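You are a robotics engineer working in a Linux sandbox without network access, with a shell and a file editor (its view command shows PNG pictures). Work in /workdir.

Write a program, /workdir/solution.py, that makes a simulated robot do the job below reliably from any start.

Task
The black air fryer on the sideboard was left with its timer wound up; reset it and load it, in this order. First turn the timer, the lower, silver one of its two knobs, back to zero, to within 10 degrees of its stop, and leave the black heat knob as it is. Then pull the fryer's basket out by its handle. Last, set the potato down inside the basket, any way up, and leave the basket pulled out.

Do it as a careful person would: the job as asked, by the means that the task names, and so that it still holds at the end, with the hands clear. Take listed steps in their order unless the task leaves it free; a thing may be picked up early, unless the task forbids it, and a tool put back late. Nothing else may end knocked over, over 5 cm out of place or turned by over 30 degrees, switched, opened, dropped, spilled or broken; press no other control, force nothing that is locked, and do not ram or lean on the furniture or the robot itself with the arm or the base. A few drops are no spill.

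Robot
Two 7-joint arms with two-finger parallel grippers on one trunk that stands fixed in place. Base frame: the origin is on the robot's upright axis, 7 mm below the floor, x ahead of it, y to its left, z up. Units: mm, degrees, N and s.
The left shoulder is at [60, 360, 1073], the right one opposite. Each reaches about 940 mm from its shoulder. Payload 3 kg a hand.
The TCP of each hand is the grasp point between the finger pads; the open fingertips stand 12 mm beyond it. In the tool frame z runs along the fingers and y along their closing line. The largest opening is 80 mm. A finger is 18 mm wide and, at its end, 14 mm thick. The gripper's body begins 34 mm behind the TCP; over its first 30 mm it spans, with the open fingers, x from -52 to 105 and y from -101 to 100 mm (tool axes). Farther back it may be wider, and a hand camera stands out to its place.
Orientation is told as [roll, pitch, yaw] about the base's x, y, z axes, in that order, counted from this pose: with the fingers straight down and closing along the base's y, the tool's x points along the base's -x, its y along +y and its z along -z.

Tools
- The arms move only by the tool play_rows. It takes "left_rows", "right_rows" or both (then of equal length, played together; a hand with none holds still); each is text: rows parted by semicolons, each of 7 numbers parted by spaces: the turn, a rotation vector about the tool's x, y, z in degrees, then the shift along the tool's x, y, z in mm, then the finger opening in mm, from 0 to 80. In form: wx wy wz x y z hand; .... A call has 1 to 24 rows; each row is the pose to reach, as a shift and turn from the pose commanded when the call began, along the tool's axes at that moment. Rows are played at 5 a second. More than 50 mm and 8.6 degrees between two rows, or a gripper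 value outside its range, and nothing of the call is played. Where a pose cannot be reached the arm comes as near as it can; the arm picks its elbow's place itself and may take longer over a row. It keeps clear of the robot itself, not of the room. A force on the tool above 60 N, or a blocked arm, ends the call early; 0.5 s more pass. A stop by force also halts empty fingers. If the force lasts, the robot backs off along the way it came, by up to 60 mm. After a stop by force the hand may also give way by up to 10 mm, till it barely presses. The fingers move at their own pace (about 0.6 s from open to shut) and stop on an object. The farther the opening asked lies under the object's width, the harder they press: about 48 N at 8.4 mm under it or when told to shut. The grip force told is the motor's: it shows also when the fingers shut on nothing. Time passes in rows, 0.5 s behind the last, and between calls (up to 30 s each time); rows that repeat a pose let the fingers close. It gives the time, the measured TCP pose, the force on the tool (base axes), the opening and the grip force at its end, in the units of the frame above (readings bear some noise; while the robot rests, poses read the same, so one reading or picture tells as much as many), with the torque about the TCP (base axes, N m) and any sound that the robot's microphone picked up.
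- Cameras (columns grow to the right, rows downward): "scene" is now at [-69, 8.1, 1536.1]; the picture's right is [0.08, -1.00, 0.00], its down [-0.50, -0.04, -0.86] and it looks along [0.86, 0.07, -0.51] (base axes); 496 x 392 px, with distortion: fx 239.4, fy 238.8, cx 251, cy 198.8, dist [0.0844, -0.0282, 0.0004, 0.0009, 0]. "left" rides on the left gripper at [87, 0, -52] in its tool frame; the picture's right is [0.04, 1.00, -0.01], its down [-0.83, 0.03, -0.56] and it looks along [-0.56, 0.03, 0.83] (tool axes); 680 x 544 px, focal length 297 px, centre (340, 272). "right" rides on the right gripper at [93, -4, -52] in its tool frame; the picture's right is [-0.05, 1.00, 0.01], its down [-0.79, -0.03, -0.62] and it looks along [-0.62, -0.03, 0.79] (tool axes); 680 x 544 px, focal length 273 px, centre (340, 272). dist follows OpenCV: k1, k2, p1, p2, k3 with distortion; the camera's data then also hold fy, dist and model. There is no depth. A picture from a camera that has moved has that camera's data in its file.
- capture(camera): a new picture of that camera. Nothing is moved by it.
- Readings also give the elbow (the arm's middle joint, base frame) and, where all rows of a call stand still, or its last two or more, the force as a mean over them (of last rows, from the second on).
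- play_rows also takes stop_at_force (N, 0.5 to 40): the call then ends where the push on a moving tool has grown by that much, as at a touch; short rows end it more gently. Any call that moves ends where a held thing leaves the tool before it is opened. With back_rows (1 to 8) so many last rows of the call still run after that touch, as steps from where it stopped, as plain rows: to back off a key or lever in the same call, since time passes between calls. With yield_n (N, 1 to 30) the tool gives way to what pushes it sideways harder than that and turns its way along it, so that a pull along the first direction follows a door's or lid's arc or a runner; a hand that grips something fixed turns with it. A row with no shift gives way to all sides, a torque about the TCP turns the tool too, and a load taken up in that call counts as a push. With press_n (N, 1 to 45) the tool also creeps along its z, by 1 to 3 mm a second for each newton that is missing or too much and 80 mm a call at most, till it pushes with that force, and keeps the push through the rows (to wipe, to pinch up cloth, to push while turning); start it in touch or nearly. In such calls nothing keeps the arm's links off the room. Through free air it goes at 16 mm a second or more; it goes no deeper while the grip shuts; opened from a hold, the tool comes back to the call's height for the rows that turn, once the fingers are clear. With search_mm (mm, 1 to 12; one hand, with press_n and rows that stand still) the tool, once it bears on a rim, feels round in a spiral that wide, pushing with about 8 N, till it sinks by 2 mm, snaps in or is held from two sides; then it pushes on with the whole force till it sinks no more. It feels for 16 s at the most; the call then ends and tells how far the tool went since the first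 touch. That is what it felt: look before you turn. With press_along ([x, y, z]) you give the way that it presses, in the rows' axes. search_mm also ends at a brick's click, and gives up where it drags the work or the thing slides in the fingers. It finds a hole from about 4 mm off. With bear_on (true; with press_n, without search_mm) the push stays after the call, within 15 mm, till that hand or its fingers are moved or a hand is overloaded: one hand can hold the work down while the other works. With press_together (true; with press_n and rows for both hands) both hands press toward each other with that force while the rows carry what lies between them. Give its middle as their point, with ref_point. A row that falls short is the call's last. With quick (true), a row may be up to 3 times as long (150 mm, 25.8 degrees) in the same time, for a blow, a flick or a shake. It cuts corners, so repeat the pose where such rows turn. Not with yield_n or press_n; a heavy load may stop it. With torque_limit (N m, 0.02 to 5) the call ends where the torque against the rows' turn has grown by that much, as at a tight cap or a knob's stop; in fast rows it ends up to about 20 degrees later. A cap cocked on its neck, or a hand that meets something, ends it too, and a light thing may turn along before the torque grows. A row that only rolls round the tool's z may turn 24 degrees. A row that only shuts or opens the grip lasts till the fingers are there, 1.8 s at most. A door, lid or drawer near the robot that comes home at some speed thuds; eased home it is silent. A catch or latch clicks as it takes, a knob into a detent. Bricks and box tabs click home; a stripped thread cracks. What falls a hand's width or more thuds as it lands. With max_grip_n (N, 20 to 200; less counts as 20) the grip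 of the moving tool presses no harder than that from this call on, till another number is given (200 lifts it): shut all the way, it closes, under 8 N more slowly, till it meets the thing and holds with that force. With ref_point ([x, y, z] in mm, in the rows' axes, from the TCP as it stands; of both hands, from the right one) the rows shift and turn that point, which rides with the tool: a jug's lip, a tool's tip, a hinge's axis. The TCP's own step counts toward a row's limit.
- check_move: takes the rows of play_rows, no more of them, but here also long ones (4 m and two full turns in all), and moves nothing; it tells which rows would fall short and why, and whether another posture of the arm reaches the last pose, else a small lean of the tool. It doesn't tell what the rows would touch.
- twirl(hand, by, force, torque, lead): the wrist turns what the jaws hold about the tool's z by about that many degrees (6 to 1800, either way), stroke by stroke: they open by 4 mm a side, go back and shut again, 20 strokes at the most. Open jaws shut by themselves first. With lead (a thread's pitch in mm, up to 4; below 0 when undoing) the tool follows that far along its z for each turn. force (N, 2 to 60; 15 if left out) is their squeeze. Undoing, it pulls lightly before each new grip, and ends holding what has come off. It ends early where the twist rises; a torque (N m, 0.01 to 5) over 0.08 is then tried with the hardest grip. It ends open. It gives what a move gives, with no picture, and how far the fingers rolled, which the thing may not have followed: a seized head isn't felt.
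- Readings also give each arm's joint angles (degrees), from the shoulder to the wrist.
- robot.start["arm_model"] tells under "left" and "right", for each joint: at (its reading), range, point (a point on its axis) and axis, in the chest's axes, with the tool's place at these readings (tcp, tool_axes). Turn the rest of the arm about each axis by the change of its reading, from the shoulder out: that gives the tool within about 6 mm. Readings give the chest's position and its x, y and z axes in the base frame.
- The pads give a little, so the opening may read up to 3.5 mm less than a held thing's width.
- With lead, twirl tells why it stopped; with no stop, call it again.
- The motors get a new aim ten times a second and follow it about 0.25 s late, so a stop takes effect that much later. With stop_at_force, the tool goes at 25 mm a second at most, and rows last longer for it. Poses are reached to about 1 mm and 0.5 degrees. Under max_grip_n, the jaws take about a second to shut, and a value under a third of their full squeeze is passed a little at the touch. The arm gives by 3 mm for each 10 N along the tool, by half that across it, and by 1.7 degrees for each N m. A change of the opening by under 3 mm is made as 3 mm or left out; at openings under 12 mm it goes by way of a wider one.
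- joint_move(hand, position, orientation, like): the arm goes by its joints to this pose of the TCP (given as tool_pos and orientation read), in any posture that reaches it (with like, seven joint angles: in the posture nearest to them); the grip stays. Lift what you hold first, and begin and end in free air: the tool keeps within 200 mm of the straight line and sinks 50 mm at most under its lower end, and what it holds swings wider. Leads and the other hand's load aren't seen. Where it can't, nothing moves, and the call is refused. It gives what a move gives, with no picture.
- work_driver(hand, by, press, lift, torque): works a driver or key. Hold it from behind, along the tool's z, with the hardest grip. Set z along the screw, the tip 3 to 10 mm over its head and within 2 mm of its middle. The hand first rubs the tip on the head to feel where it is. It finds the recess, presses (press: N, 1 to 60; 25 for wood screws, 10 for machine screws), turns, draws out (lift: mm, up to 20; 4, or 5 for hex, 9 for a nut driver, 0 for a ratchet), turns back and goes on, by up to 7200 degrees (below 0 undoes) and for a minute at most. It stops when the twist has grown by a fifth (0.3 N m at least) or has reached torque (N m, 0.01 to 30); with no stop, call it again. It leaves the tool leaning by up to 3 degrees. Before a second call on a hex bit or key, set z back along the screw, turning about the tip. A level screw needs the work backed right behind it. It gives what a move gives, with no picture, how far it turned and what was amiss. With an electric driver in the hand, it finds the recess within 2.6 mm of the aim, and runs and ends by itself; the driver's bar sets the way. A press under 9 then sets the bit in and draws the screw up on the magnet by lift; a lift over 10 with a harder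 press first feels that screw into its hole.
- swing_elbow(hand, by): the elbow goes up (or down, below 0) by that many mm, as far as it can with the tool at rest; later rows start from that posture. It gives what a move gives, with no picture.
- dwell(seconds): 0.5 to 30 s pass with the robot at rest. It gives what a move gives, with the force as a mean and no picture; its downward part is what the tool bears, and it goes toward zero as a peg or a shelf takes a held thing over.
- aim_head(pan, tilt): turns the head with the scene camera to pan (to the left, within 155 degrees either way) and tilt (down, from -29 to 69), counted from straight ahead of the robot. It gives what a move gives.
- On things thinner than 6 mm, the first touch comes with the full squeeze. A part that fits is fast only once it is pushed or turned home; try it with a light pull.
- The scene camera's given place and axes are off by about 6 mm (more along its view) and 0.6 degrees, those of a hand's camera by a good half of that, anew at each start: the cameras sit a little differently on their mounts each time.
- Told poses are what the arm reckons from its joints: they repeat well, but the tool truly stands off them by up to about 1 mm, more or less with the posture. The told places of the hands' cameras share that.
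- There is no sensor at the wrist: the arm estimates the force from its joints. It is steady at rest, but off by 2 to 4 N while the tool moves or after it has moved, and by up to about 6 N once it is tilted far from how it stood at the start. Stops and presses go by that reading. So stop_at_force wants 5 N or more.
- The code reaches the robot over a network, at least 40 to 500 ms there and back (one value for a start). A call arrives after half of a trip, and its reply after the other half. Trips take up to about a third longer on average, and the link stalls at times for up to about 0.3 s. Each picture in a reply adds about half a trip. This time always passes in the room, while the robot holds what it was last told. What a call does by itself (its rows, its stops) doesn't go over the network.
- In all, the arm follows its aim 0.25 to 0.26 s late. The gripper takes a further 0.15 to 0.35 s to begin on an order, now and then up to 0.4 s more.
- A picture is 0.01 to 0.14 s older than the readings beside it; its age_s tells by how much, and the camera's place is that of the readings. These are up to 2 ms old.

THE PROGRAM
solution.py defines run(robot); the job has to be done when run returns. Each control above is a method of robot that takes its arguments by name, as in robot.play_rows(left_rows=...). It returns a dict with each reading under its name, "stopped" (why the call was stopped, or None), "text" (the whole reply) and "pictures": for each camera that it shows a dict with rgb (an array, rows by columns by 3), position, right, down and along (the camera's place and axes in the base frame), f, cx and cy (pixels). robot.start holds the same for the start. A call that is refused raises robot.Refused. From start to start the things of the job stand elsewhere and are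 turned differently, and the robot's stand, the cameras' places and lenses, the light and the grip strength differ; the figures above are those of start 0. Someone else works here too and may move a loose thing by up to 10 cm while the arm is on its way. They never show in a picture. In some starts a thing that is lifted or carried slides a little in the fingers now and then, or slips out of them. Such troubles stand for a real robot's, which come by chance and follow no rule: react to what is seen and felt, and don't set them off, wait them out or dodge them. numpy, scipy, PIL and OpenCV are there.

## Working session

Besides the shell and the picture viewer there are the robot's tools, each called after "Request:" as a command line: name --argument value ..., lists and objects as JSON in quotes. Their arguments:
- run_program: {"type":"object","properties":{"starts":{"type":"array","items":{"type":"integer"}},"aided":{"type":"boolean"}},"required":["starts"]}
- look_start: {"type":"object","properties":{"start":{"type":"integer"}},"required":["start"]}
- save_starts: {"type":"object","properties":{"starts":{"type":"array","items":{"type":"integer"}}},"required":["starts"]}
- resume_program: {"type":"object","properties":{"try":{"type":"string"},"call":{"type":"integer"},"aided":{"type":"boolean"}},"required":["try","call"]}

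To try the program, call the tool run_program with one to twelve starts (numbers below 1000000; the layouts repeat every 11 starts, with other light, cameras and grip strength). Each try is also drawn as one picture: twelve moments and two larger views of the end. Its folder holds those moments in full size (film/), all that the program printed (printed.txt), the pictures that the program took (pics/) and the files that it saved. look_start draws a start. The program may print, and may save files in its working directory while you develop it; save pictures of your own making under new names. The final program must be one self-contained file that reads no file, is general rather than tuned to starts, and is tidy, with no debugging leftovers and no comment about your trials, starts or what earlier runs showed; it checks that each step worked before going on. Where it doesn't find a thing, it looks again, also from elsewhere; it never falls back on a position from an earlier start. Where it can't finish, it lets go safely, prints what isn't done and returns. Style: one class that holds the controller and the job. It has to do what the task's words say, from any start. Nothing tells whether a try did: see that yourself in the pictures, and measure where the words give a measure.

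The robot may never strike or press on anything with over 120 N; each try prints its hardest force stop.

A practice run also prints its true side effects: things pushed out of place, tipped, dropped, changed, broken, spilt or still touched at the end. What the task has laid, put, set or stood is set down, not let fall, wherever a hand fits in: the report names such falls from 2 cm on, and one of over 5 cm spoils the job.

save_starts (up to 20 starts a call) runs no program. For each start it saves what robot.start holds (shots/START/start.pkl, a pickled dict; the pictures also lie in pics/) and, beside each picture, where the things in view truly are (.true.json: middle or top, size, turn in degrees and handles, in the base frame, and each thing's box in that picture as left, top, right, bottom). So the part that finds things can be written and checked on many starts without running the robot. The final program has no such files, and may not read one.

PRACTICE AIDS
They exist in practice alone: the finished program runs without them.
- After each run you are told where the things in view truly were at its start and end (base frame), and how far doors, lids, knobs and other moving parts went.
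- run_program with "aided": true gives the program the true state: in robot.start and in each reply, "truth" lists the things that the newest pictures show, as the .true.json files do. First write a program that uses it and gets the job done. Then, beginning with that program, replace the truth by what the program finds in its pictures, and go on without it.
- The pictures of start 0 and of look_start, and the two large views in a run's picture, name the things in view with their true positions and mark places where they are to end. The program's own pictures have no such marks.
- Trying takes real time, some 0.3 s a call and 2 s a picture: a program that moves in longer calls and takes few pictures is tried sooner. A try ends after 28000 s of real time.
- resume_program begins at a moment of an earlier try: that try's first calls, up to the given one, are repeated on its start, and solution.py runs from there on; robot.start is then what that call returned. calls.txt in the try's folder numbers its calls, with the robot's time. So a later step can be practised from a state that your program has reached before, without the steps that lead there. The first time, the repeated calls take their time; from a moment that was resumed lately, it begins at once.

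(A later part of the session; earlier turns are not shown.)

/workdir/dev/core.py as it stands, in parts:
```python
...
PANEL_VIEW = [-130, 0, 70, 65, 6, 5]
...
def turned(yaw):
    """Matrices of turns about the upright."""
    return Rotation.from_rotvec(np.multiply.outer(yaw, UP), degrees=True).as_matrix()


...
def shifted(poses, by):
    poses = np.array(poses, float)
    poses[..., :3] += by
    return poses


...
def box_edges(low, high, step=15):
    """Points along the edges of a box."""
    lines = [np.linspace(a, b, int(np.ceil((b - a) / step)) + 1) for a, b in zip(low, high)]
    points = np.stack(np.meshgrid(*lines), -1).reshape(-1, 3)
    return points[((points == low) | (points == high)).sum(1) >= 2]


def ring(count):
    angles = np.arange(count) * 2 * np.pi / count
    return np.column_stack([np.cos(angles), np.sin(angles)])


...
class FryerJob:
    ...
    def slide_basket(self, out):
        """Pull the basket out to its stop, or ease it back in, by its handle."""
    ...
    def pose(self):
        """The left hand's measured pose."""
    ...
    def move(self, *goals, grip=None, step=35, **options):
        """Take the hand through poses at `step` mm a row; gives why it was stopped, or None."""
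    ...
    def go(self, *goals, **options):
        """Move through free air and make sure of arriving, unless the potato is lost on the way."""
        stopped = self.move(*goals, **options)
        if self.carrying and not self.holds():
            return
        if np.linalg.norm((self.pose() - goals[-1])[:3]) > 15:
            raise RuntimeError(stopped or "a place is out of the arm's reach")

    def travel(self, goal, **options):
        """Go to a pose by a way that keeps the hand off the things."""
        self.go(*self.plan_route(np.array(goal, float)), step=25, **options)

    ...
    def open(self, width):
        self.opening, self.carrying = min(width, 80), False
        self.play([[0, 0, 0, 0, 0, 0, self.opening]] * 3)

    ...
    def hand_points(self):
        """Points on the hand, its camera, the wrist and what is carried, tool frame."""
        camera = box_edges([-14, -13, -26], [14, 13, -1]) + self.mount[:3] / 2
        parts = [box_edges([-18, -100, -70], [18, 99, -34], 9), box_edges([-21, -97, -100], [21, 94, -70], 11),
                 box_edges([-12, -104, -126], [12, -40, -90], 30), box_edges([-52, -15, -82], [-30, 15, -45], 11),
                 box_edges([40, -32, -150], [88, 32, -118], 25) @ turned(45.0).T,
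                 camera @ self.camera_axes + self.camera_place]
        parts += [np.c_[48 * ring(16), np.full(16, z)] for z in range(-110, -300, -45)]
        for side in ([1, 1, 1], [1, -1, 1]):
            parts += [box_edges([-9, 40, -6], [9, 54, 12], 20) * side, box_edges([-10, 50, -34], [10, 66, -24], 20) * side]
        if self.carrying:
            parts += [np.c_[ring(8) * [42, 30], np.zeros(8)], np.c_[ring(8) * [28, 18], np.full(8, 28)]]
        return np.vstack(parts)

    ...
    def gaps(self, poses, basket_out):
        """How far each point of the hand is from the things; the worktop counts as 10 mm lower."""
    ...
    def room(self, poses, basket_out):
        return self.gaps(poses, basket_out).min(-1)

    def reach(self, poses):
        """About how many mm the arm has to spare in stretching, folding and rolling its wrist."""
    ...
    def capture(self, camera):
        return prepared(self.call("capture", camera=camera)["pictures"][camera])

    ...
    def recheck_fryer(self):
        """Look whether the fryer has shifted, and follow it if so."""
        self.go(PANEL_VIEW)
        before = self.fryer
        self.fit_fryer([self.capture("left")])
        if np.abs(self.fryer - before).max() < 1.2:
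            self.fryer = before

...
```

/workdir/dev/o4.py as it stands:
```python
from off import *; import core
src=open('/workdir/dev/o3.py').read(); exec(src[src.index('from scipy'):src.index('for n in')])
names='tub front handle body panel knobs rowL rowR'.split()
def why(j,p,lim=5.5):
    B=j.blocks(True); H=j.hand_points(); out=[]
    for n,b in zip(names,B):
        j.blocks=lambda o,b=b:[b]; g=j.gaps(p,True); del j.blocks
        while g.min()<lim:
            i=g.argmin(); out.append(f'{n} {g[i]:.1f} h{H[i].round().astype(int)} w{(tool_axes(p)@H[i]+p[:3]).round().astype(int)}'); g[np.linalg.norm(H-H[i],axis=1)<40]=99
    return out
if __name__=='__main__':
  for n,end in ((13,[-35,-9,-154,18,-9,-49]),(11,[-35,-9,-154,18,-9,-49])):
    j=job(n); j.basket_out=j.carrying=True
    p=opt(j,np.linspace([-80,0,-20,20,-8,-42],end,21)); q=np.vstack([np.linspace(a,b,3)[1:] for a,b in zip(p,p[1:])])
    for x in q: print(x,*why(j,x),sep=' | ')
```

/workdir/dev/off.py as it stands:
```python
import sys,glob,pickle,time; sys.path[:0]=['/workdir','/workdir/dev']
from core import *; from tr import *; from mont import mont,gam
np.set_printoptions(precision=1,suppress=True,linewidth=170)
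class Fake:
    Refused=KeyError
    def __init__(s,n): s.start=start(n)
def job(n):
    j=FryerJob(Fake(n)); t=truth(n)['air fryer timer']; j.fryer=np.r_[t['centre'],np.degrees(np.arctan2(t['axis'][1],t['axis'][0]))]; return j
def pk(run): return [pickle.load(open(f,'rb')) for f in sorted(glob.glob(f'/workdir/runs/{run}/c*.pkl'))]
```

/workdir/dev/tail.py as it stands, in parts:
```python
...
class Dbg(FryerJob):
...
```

View /workdir/m.png

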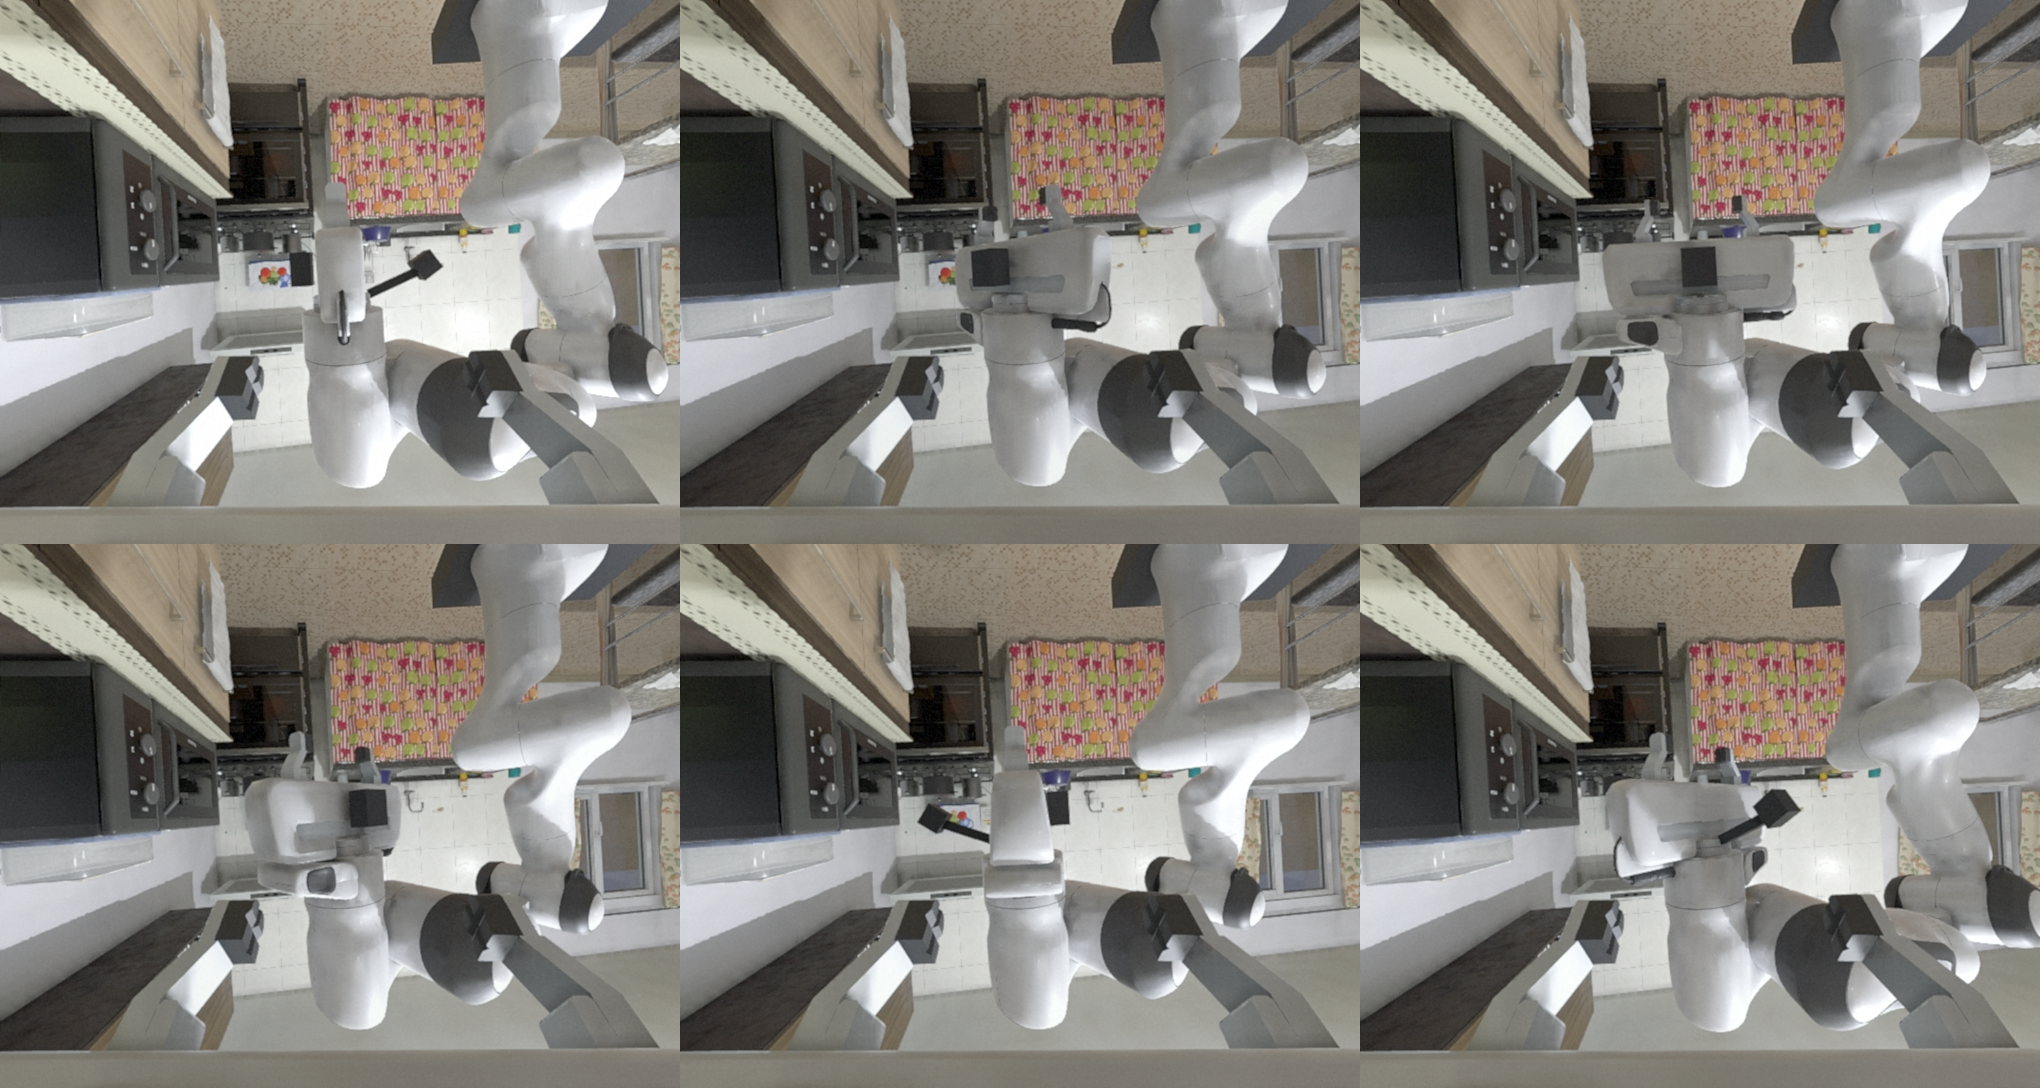

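```bash
cd /workdir && grep "^+l" runs/007*/printed.txt | cut -c1-60; python3 - <<'EOF'
s=open('dev/core.py').read()
s=s.replace('''        parts = [box_edges([-18, -100, -70], [18, 99, -34], 9), box_edges([-21, -97, -100], [21, 94, -70], 11),
''','''        parts = [box_edges([-18, -92, -70], [18, 91, -34], 9), box_edges([-11, -101, -70], [11, 100, -35], 9),
                 box_edges([-21, -90, -96], [21, 87, -70], 11), box_edges([-12, -100, -98], [12, 95, -70], 11),
''').replace('box_edges([-12, -104, -126], [12, -40, -90], 30)','box_edges([-6, -104, -124], [6, -40, -90], 15)')
open('dev/core.py','w').write(s)
EOF
cat > dev/o5.py <<'EOF'
from o4 import *
j=job(5); j.basket_out=True; l=15*np.array([np.cos(np.radians(-48)),np.sin(np.radians(-48))]); print(j.camera_place)
for p in ([-45,1,-152],[-44.2,-21.2,-152.9],[-54.1,-9.9,-151.9],[-45.1,-10,-167.2],[-27,-10,-151.8]): print(p,*why(j,np.r_[p,l,-48],4),sep=' | ')
J=[job(n) for n in range(40)]; C=np.array([k.camera_place for k in J]); print(C.min(0),C.max(0))
from scipy.spatial import ConvexHull
pts=np.vstack([box_edges([-13,-13,-26],[13,13,-1],30)@k.camera_axes+k.camera_place for k in J]); pts=pts[ConvexHull(pts).vertices]
j=job(0); j.basket_out=j.carrying=True; H=np.vstack([j.hand_points(),pts]); H=H[(abs(H[:,1])>55)|(abs(H[:,0])>25)|(H[:,2]>-30)|(H[:,2]<-105)]; j.hand_points=lambda:H; print(len(H))
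def opt(j,path,w,K=5):
    def each(p):
        g=j.gaps(p,True).astype(float); c=np.log(np.exp(-g).sum(-1))
        return np.logaddexp(0,(c+8)/2)**2+(np.minimum(j.reach(p),0)/4)**2
    B=np.array([np.interp(np.linspace(0,K-1,len(path)),np.arange(K),e) for e in np.eye(K)]).T; free=np.array([1,1,0,1,1,1.])
    def f(v):
        p=path+B@v.reshape(K,6)
        c=each(p+0.05*np.vstack([np.zeros(6),np.eye(6)])[:,None]); g=((c[1:]-c[0])/0.05).T
        d=np.diff(p,axis=0); g[1:]+=2*w*d; g[:-1]-=2*w*d
        return c[0].sum()+w*(d*d).sum(),(B.T@g*free).ravel()
    r=minimize(f,np.zeros(K*6),jac=True,method='L-BFGS-B',options=dict(maxiter=150))
    return (path+B@r.x.reshape(K,6))[::(len(path)-1)//(K-1)]
for top,end in (([-80,0,-20,20,-8,-42],[-35,-9,-156,18,-9,-49]),([-110,10,-20,38,-10,-50],[-12,-5,-158,39,-10,-52]),([-90,30,-20,30,-25,-45],[-12,-5,-158,39,-10,-52])):
  for w in(.02,.2):
    p=opt(j,np.linspace(top,end,61),w,6); q=np.vstack([np.linspace(a,b,20) for a,b in zip(p,p[1:])]); r=j.room(q,True)
    print(p,r.reshape(5,-1).min(1),r[-1],j.reach(q).min().round(),why(j,q[r.argmin()],r.min()+1))
EOF
python3 dev/o5.py
```

```text
+l [ -45.9    1.  -153.6] F [ 0.4 -3.5  1.2] [   8.   51.   
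[ 90.2  -1.4 -48.8]
[-45, 1, -152] | tub -1.8 h[ -12 -100  -79] w[  8  92 -78]
[-44.2, -21.2, -152.9] | tub -4.3 h[102  12 -41] w[  6 -94 -86] | tub 0.7 h[ 11 100 -35] w[-117  -89 -116]
[-54.1, -9.9, -151.9] | tub 3.7 h[109  12 -52] w[ -2 -86 -74]
[-45.1, -10, -167.2] | tub 0.3 h[116  12 -62] w[ 10 -90 -77]
[-27, -10, -151.8] | tub 2.9 h[  11 -101  -35] w[  49   56 -115] | tub 3.6 h[109  12 -52] w[ 26 -86 -74] | body -5.5 h[   6 -104 -124] w[ 33  79 -30] | knobs 1.2 h[  34  -34 -155] w[-7 18  7]
[ 84.8  -5.3 -52.4] [ 97.    6.7 -46.2]
513
[[ -79.    -0.3  -20.    20.7   -8.6  -41.8]
 [ -67.5   -4.9  -47.2   27.6  -16.   -36.8]
 [ -57.2  -29.6  -74.4   24.1  -14.5  -38.2]
 [ -46.1  -28.4 -101.6   20.3  -27.5  -47.4]
 [  -8.7  -18.1 -128.8   41.9  -21.2  -51.7]
 [ -14.9  -10.  -156.    35.3  -19.7  -58.9]] [13.1  9.6  5.3  3.9  4.1] 4.12404 -4.0 ['front 3.9 h[-12  95 -98] w[-154  -41  -41]']
[[ -70.5   -3.8  -20.    23.4  -11.8  -40.1]
 [ -64.9  -13.   -47.2   23.7  -12.   -40.2]
 [ -58.3  -26.6  -74.4   22.3  -14.9  -39.6]
 [ -42.7  -20.7 -101.6   23.5  -21.4  -46.3]
 [ -15.4  -16.3 -128.8   37.5  -19.6  -50.8]
 [ -14.5  -14.9 -156.    35.3  -21.5  -57.9]] [13.4 10.8  5.8  4.1  3.9] 3.8886492 -3.0 ['tub 3.9 h[102  18 -40] w[-16 -86 -71]', 'tub 4.7 h[-21 -90 -96] w[ -8  87 -70]']
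[[ -88.5  -10.2  -20.    14.7  -21.5  -40.7]
 [ -69.5  -27.8  -47.6   18.1  -20.7  -41.7]
 [ -59.1  -30.2  -75.2   21.3  -18.3  -39.8]
 [ -42.2  -20.1 -102.8   23.4  -21.1  -46.7]
 [  -6.9   -9.5 -130.4   45.6  -12.4  -49.7]
 [ -15.8  -10.6 -158.    34.   -21.2  -59.7]] [13.6  9.6  5.8  4.1  3.9] 3.8675544 -3.0 ['tub 3.9 h[-21 -90 -96] w[ -6  88 -69]', 'tub 4.3 h[105  18 -42] w[-18 -86 -71]']
[[ -62.2  -25.5  -20.    25.6  -18.3  -40.7]
 [ -60.7  -26.2  -47.6   24.7  -17.1  -40.3]
 [ -56.7  -29.3  -75.2   22.8  -16.8  -39.7]
 [ -44.5  -27.  -102.8   21.5  -26.2  -47. ]
 [ -16.6  -20.6 -130.4   34.7  -23.5  -52.5]
 [ -16.7  -16.8 -158.    36.   -19.3  -53.1]] [ 9.8 10.5  5.4  4.2  2.8] 2.759231 -3.0 ['tub 2.8 h[102  18 -40] w[-11 -87 -73]']
[[ -86.2   24.1  -20.    29.9  -23.4  -46.6]
 [ -62.2   -8.9  -47.6   23.7  -14.8  -43.8]
 [ -57.5  -29.4  -75.2   23.8  -13.6  -37.3]
 [ -44.5  -28.  -102.8   21.   -27.5  -47.7]
 [  -9.   -16.3 -130.4   41.8  -19.6  -51.6]
 [ -16.   -10.9 -158.    34.3  -20.6  -59.2]] [12.   9.6  5.2  3.9  3.7] 3.660842 -4.0 ['tub 3.7 h[105  18 -42] w[-18 -87 -72]', 'tub 4.5 h[-21 -90 -96] w[ -7  88 -69]']
[[ -63.2  -25.8  -20.    26.   -13.3  -39.3]
 [ -60.8  -26.4  -47.6   25.9  -14.4  -39.1]
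 [ -56.1  -29.4  -75.2   23.3  -16.6  -39.5]
 [ -44.5  -27.  -102.8   21.5  -26.1  -47. ]
 [ -17.1  -20.2 -130.4   34.4  -23.3  -52.6]
 [ -17.   -18.5 -158.    36.2  -19.   -51.4]] [10.7 10.3  5.4  4.2  2.6] 2.5944853 -3.0 ['tub 2.6 h[102  18 -40] w[ -9 -88 -72]']
```

```bash
cd /workdir && cat > dev/e7.py <<'EOF'

def probe(s):
    s.slide_basket(out=True)
    out=[]
    def touch(p,v,n=24):
        st=s.move(shifted(p,n*np.array(v)),step=1.05,stop_at_force=5); q=s.pose()
        out.append((np.array(p,float),np.array(v),q,st,np.array(s.state['left_contact_force'])@turned(s.fryer[3]))); s.move(p,step=6)
    p=[-112,-70,0,0,0,0]; s.go([-130,-70,0,0,0,0],p,grip=60); touch(p,[1,0,0],32); s.go([-130,-70,0,0,0,0],[-130,-20,0,22,-14,-42])
    path=[[-66,-20,-20,22,-14,-42],[-58,-24,-75,22,-15,-41],[-45,-20,-102,22,-18,-46],[-36,-16,-120,22,-15,-48],[-31,-13,-136,22,-13,-49],[-29,-12,-152,22,-13,-49],[-45,-10,-152,10,-11,-48],[-29,-12,-152,22,-13,-49],[-15,-11,-154,36,-15,-53]]
    for k,p in enumerate(path):
        st=s.move(p,step=3,stop_at_force=5); print(k,s.pose(),(st or '')[:20]); s.capture('left')
        if st: break
        if k in(0,7): continue
        for v in ring(8): touch(p,[*v,0])
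    else: touch(p,[0,0,-1.]); k=6
    for p in path[:k][::-1]: s.move(p,step=4,stop_at_force=8)
    pickle.dump((out,s.fryer,s.mount),open('probe.pkl','wb')); s.travel(PANEL_VIEW); s.recheck_fryer()
Dbg.load=probe
EOF
cat dev/core.py dev/tail.py dev/e7.py > solution.py
```

```text
(no output)
```

Request:
run_program --starts '[21]'

```text
start 21: the program ran to its end; ended at 114 s after 49 calls; force stops 0; side effects: none; picture: runs/010_start21/film.png
truly, at the start (base frame, mm): air fryer timer middle [758.0, -167.0, 1069.0], turned to 118.9 degrees (shut 0.0, open 270.0); air fryer basket middle [829.0, -174.0, 944.0], slid to 0.0 (shut 0.0, open 200.0); potato middle [716.0, 183.0, 873.0], turned 136.0 degrees; flower magnet middle [426.0, -533.0, 1576.0], turned -92.0 degrees; microwave power dial middle [674.0, 397.0, 1112.0], turned to 180.0 degrees (shut 0.0, open 180.0); air fryer heat dial middle [761.0, -167.0, 1129.0], turned to 150.0 degrees (shut 0.0, open 180.0); soda bottle cap middle [908.0, 218.0, 1181.0], turned -118.0 degrees; leaf magnet middle [423.0, -602.0, 1575.0], turned -92.0 degrees; microwave timer middle [674.0, 397.0, 1004.0], turned to 0.0 degrees (shut 0.0, open 240.0); filter basket middle [875.0, 36.0, 1070.0], turned -92.0 degrees; memo magnet middle [422.0, -708.0, 1360.0], turned -92.0 degrees; freezer door middle [454.0, -711.0, 1415.0], turned to 0.0 degrees (shut 0.0, open 100.0)
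truly, at the end (base frame, mm): air fryer timer middle [757.0, -167.0, 1069.0], turned to 1.2 degrees (shut 0.0, open 270.0); air fryer basket middle [630.0, -153.0, 944.0], slid to 200.0 (shut 0.0, open 200.0); potato middle [716.0, 183.0, 873.0], turned 136.0 degrees; air fryer top [709.0, -162.0, 888.0], turned -96.0 degrees; air fryer heat dial middle [761.0, -167.0, 1129.0], turned to 150.0 degrees (shut 0.0, open 180.0); filter basket middle [875.0, 36.0, 1070.0], turned -92.0 degrees; microwave power dial middle [674.0, 397.0, 1112.0], turned to 180.0 degrees (shut 0.0, open 180.0); pizza magnet middle [422.0, -698.0, 1427.0], turned -92.0 degrees; memo magnet middle [422.0, -708.0, 1360.0], turned -92.0 degrees; soda bottle cap middle [908.0, 218.0, 1181.0], turned -118.0 degrees; freezer door middle [454.0, -711.0, 1415.0], turned to 0.0 degrees (shut 0.0, open 100.0); microwave timer middle [674.0, 397.0, 1004.0], turned to 0.0 degrees (shut 0.0, open 240.0); coffee carafe middle [867.0, 37.0, 945.0], turned -92.0 degrees; lace runner middle [688.0, 207.0, 833.0], its own corners [[646.0, 917.0, 855.0], [607.0, -300.0, 612.0], [737.0, -304.0, 612.0], [776.0, 913.0, 855.0]], 92% lying open; coffee maker switch middle [813.0, -12.0, 868.0], slid to -0.0 (shut 0.0, open 4.0)
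truly, parts that move: air fryer timer turns from 0 (shut) to 270 (open) degrees: 118.9 at the start, 1.2 to 118.9 on the way, 1.2 at the end; air fryer basket slides from 0 (shut) to 200 (open) mm: 0 at the start, 0 to 200 on the way, 200 at the end; microwave power dial turns from 0 (shut) to 180 (open) degrees: 180 at the start, 180 to 180 on the way, 180 at the end; air fryer heat dial turns from 0 (shut) to 180 (open) degrees: 150 at the start, 150 to 150 on the way, 150 at the end; microwave timer turns from 0 (shut) to 240 (open) degrees: 0 at the start, 0 to 0 on the way, 0 at the end; freezer door turns from 0 (shut) to 100 (open) degrees: 0 at the start, 0 to 0 on the way, 0 at the end; coffee maker switch slides from 0 (shut) to 4 (open) mm: -0 at the start, -0 to -0 on the way, -0 at the end; cutlery drawer slides from 0 (shut) to 340 (open) mm: 0 at the start, 0 to 0 on the way, 0 at the end
Cannot go on: a place is out of the arm's reach
Not done: setting the potato in the basket
```

```bash
cd /workdir; cat runs/010_start21/log.txt | tail -30; cat dev/e7.py; cat dev/tail.py
```

```text
  #30 play_ t65 [-121.     0.    20.2   90.    -0.4   -0.2] F [ 0.8 -3.1  0.2] w 80.0 q [  27   29   27  101 -129   62  -48]   
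<< zero_timer None  72.6s
  #31 play_ t68 [-160.3  239.7   55.1   19.8    0.     0.4] F [-0.2 -1.5  0.4] w 80.0 q [  -4    3   32  114  -12   46 -151]   
  #32 capture c10
<< survey_worktop None (([-122.0, 458.0, -215.0], [400, 1000, 130], 0, False), array([-99.6, 285. ])) 5.0s
>> slide_basket
<< plan_route [array([-220.,  120.,   70.,   20.,    0.,    0.])]  0.0s
  #33 play_ t71 [-220.   119.6   69.9   20.1   -0.    -0. ] F [-1.5 -1.8  0.7] w 80.0 q [   4    3   37  110  -17   52 -136]   
  #34 joint t74 [-220.3   29.4   20.4   89.    12.1    7.9] F [-0.7 -3.6  1.3] w 80.0 q [  39   17   20  117 -115   72  -44]   
  #35 play_ t76 [-129.     0.5   70.3   64.9    5.7    5.2] F [-0.8 -3.2  1.1] w 80.0 q [ 30  23  21  94 -88  48 -78]   
  #36 capture c11
<< fit_fryer None (array([ 756.8, -167.9, 1069.6,   -6. ]), array([-2.9, -2.2, -6. ,  0. , -0. , -0.1])) 0.0s
  #37 play_ t80 [ -70.6    0.5 -119.2   90.1    0.1    0. ] F [ 0.9 -3.3  0.3] w 59.7 q [  40   47    9   88 -133   60  -37]   
  #38 play_ t82 [ -35.3    0.3 -117.4   90.1    0.3    0.1] F [ 0.4 -3.2  1.4] w 59.7 q [  38   52    8   79 -133   56  -39] {'stop_at_force': 8}  
  #39 play_ t84 [ -35.2    0.2 -117.4   90.2   -0.    -0.1] F [ 0.4 -4.   2.3] w 30.0 q [  38   51    8   79 -133   56  -39] {'max_grip_n': 60}  
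  #40 play_ t93 [-206.2    0.7 -117.2   91.2   -1.    -0.6] F [ 5.9 -6.1  1.1] w 30.0 q [  47   33   11  113 -128   73  -30] {'stop_at_force': 40, 'yield_n': 8}  
  #41 play_ t97 [-235.4    0.9 -116.9   91.2   -1.    -0.6] F [ 1.1 -4.4  3.4] w 30.0 q [  49   31   12  117 -126   76  -30] {'stop_at_force': 7} stopped in row 18 (left hand): the force on the tool changed by as much as was asked; the commanded pose now l 
  #42 play_ t99 [-235.4    0.9 -116.9   91.2   -1.    -0.6] F [ 0.8 -3.3  2.7] w 60.0 q [  49   31   12  117 -126   76  -30]   
  #43 play_ t101 [-281.2    2.1   42.8   91.2   -1.    -0.7] F [-0.3 -3.8  1.7] w 80.0 q [  48    9   15  124 -117   68  -42]   
  #44 play_ t103 [-130.1   -0.6   69.7   65.3    6.     5. ] F [-0.8 -3.3  1.2] w 80.0 q [ 38  23  12  94 -85  46 -78]   
  #45 capture c12
<< fit_fryer None (array([ 757. , -167.9, 1069.7,   -5.7]), array([-2.9, -2.2, -6. ,  0. , -0. , -0.1])) 0.0s
<< slide_basket None  59.7s
  #46 play_ t106 [-130.6  -59.3   11.4    9.8    0.6    0.7] F [-1.4 -1.   1.2] w 60.0 q [  41   62   26   24  -31   90 -134]   ['left hand out of reach, approached as far as the arm can']
>> withdraw
  #47 play_ t108 [-130.5  -59.1   10.6    9.8    0.8    0.7] F [-1.5 -0.6  1.7] w 78.0 q [  40   61   27   26  -31   89 -134]   
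  #48 play_ t110 [-135.   -58.7   23.3    9.8    0.8    0.8] F [-1.1 -1.   0.3] w 78.0 q [  42   61   23   24  -28   91 -134] {'stop_at_force': 10}  ['left hand out of reach, approached as far as the arm can']
<< plan_route [array([-230.,  200.,  150.,   10.,    0.,    0.])]  0.0s
  #49 play_ t114 [-229.1  200.3  149.8   10.1    0.2   -0.2] F [-1.7 -1.3  0.8] w 78.0 q [   6   -4   27  103   -3   71 -153]   
<< withdraw None  9.5s

def probe(s):
    s.slide_basket(out=True)
    out=[]
    def touch(p,v,n=24):
        st=s.move(shifted(p,n*np.array(v)),step=1.05,stop_at_force=5); q=s.pose()
        out.append((np.array(p,float),np.array(v),q,st,np.array(s.state['left_contact_force'])@turned(s.fryer[3]))); s.move(p,step=6)
    p=[-112,-70,0,0,0,0]; s.go([-130,-70,0,0,0,0],p,grip=60); touch(p,[1,0,0],32); s.go([-130,-70,0,0,0,0],[-130,-20,0,22,-14,-42])
    path=[[-66,-20,-20,22,-14,-42],[-58,-24,-75,22,-15,-41],[-45,-20,-102,22,-18,-46],[-36,-16,-120,22,-15,-48],[-31,-13,-136,22,-13,-49],[-29,-12,-152,22,-13,-49],[-45,-10,-152,10,-11,-48],[-29,-12,-152,22,-13,-49],[-15,-11,-154,36,-15,-53]]
    for k,p in enumerate(path):
        st=s.move(p,step=3,stop_at_force=5); print(k,s.pose(),(st or '')[:20]); s.capture('left')
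        if st: break
        if k in(0,7): continue
        for v in ring(8): touch(p,[*v,0])
    else: touch(p,[0,0,-1.]); k=6
    for p in path[:k][::-1]: s.move(p,step=4,stop_at_force=8)
    pickle.dump((out,s.fryer,s.mount),open('probe.pkl','wb')); s.travel(PANEL_VIEW); s.recheck_fryer()
Dbg.load=probe


import pickle, time, traceback
np.set_printoptions(precision=1, suppress=True, linewidth=200)
class Dbg(FryerJob):
    n = 0; k = 0
    def log(s, *a): print(*a, file=s.f, flush=True)
    def call(s, control, **kw):
        r = super().call(control, **kw); s.k += 1
        if control == 'capture':
            s.n += 1
            pickle.dump(dict(pic=r['pictures'][kw['camera']], fryer=s.fryer, mount=s.mount, white=s.white, st={k: v for k, v in s.state.items() if k != 'pictures'}), open(f'c{s.n:02d}.pkl', 'wb'))
            s.log(f'  #{s.k} capture c{s.n:02d}')
        else:
            o = {k: v for k, v in kw.items() if 'rows' not in k and control == 'play_rows'}
            s.log(f'  #{s.k} {control[:5]} t{r["t"]:.0f}', s.pose(), 'F', np.array(r['left_contact_force']) @ turned(s.fryer[3]), 'w', r['left_gripper_width'], 'q', np.array(r['left_joint angles']).round().astype(int), o or '', (r['stopped'] or '')[:110], [k for k in r if 'reach' in k or 'sound' in k] or '')
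        return r
def wrap(name):
    def f(s, *a, **k):
        t = time.time(); short = lambda v: (('outline', v.mean(0), np.array(cv2.minAreaRect(v.astype(np.float32))[1])) if isinstance(v, np.ndarray) and v.ndim == 2 and v.shape[1] == 2 else v)
        if name in ACT: s.log('>>', name)
        try: r = getattr(FryerJob, name)(s, *a, **k)
        except Exception as e: s.log('!!', name, repr(e)); raise
        x = ''
        if name == 'fit_fryer': x = (s.fryer, s.mount)
        if name == 'survey_worktop': x = (s.neighbours[0], s.free_spot)
        if name == 'plan_entry': x = s.room(r, True), s.reach(r)
        if name == 'plan_grasp' and r[0] is not None: x = k, s.room(r[0], **k), s.reach(r[0])
        s.log('<<', name, str(short(r[[0, -1]] if name == 'plan_entry' else r)).replace('\n', ''), x, f'{time.time() - t:.1f}s'); return r
    setattr(Dbg, name, f)
ACT = 'find_fryer zero_timer slide_basket pick set_aside set_in_basket withdraw'.split()
for n in ACT + 'spot_fryer fit_fryer read_timer survey_worktop spot_potato plan_grasp plan_entry plan_route'.split(): wrap(n)
def run(robot):
    j = Dbg(robot); j.f = open('log.txt', 'w'); j.run()
```

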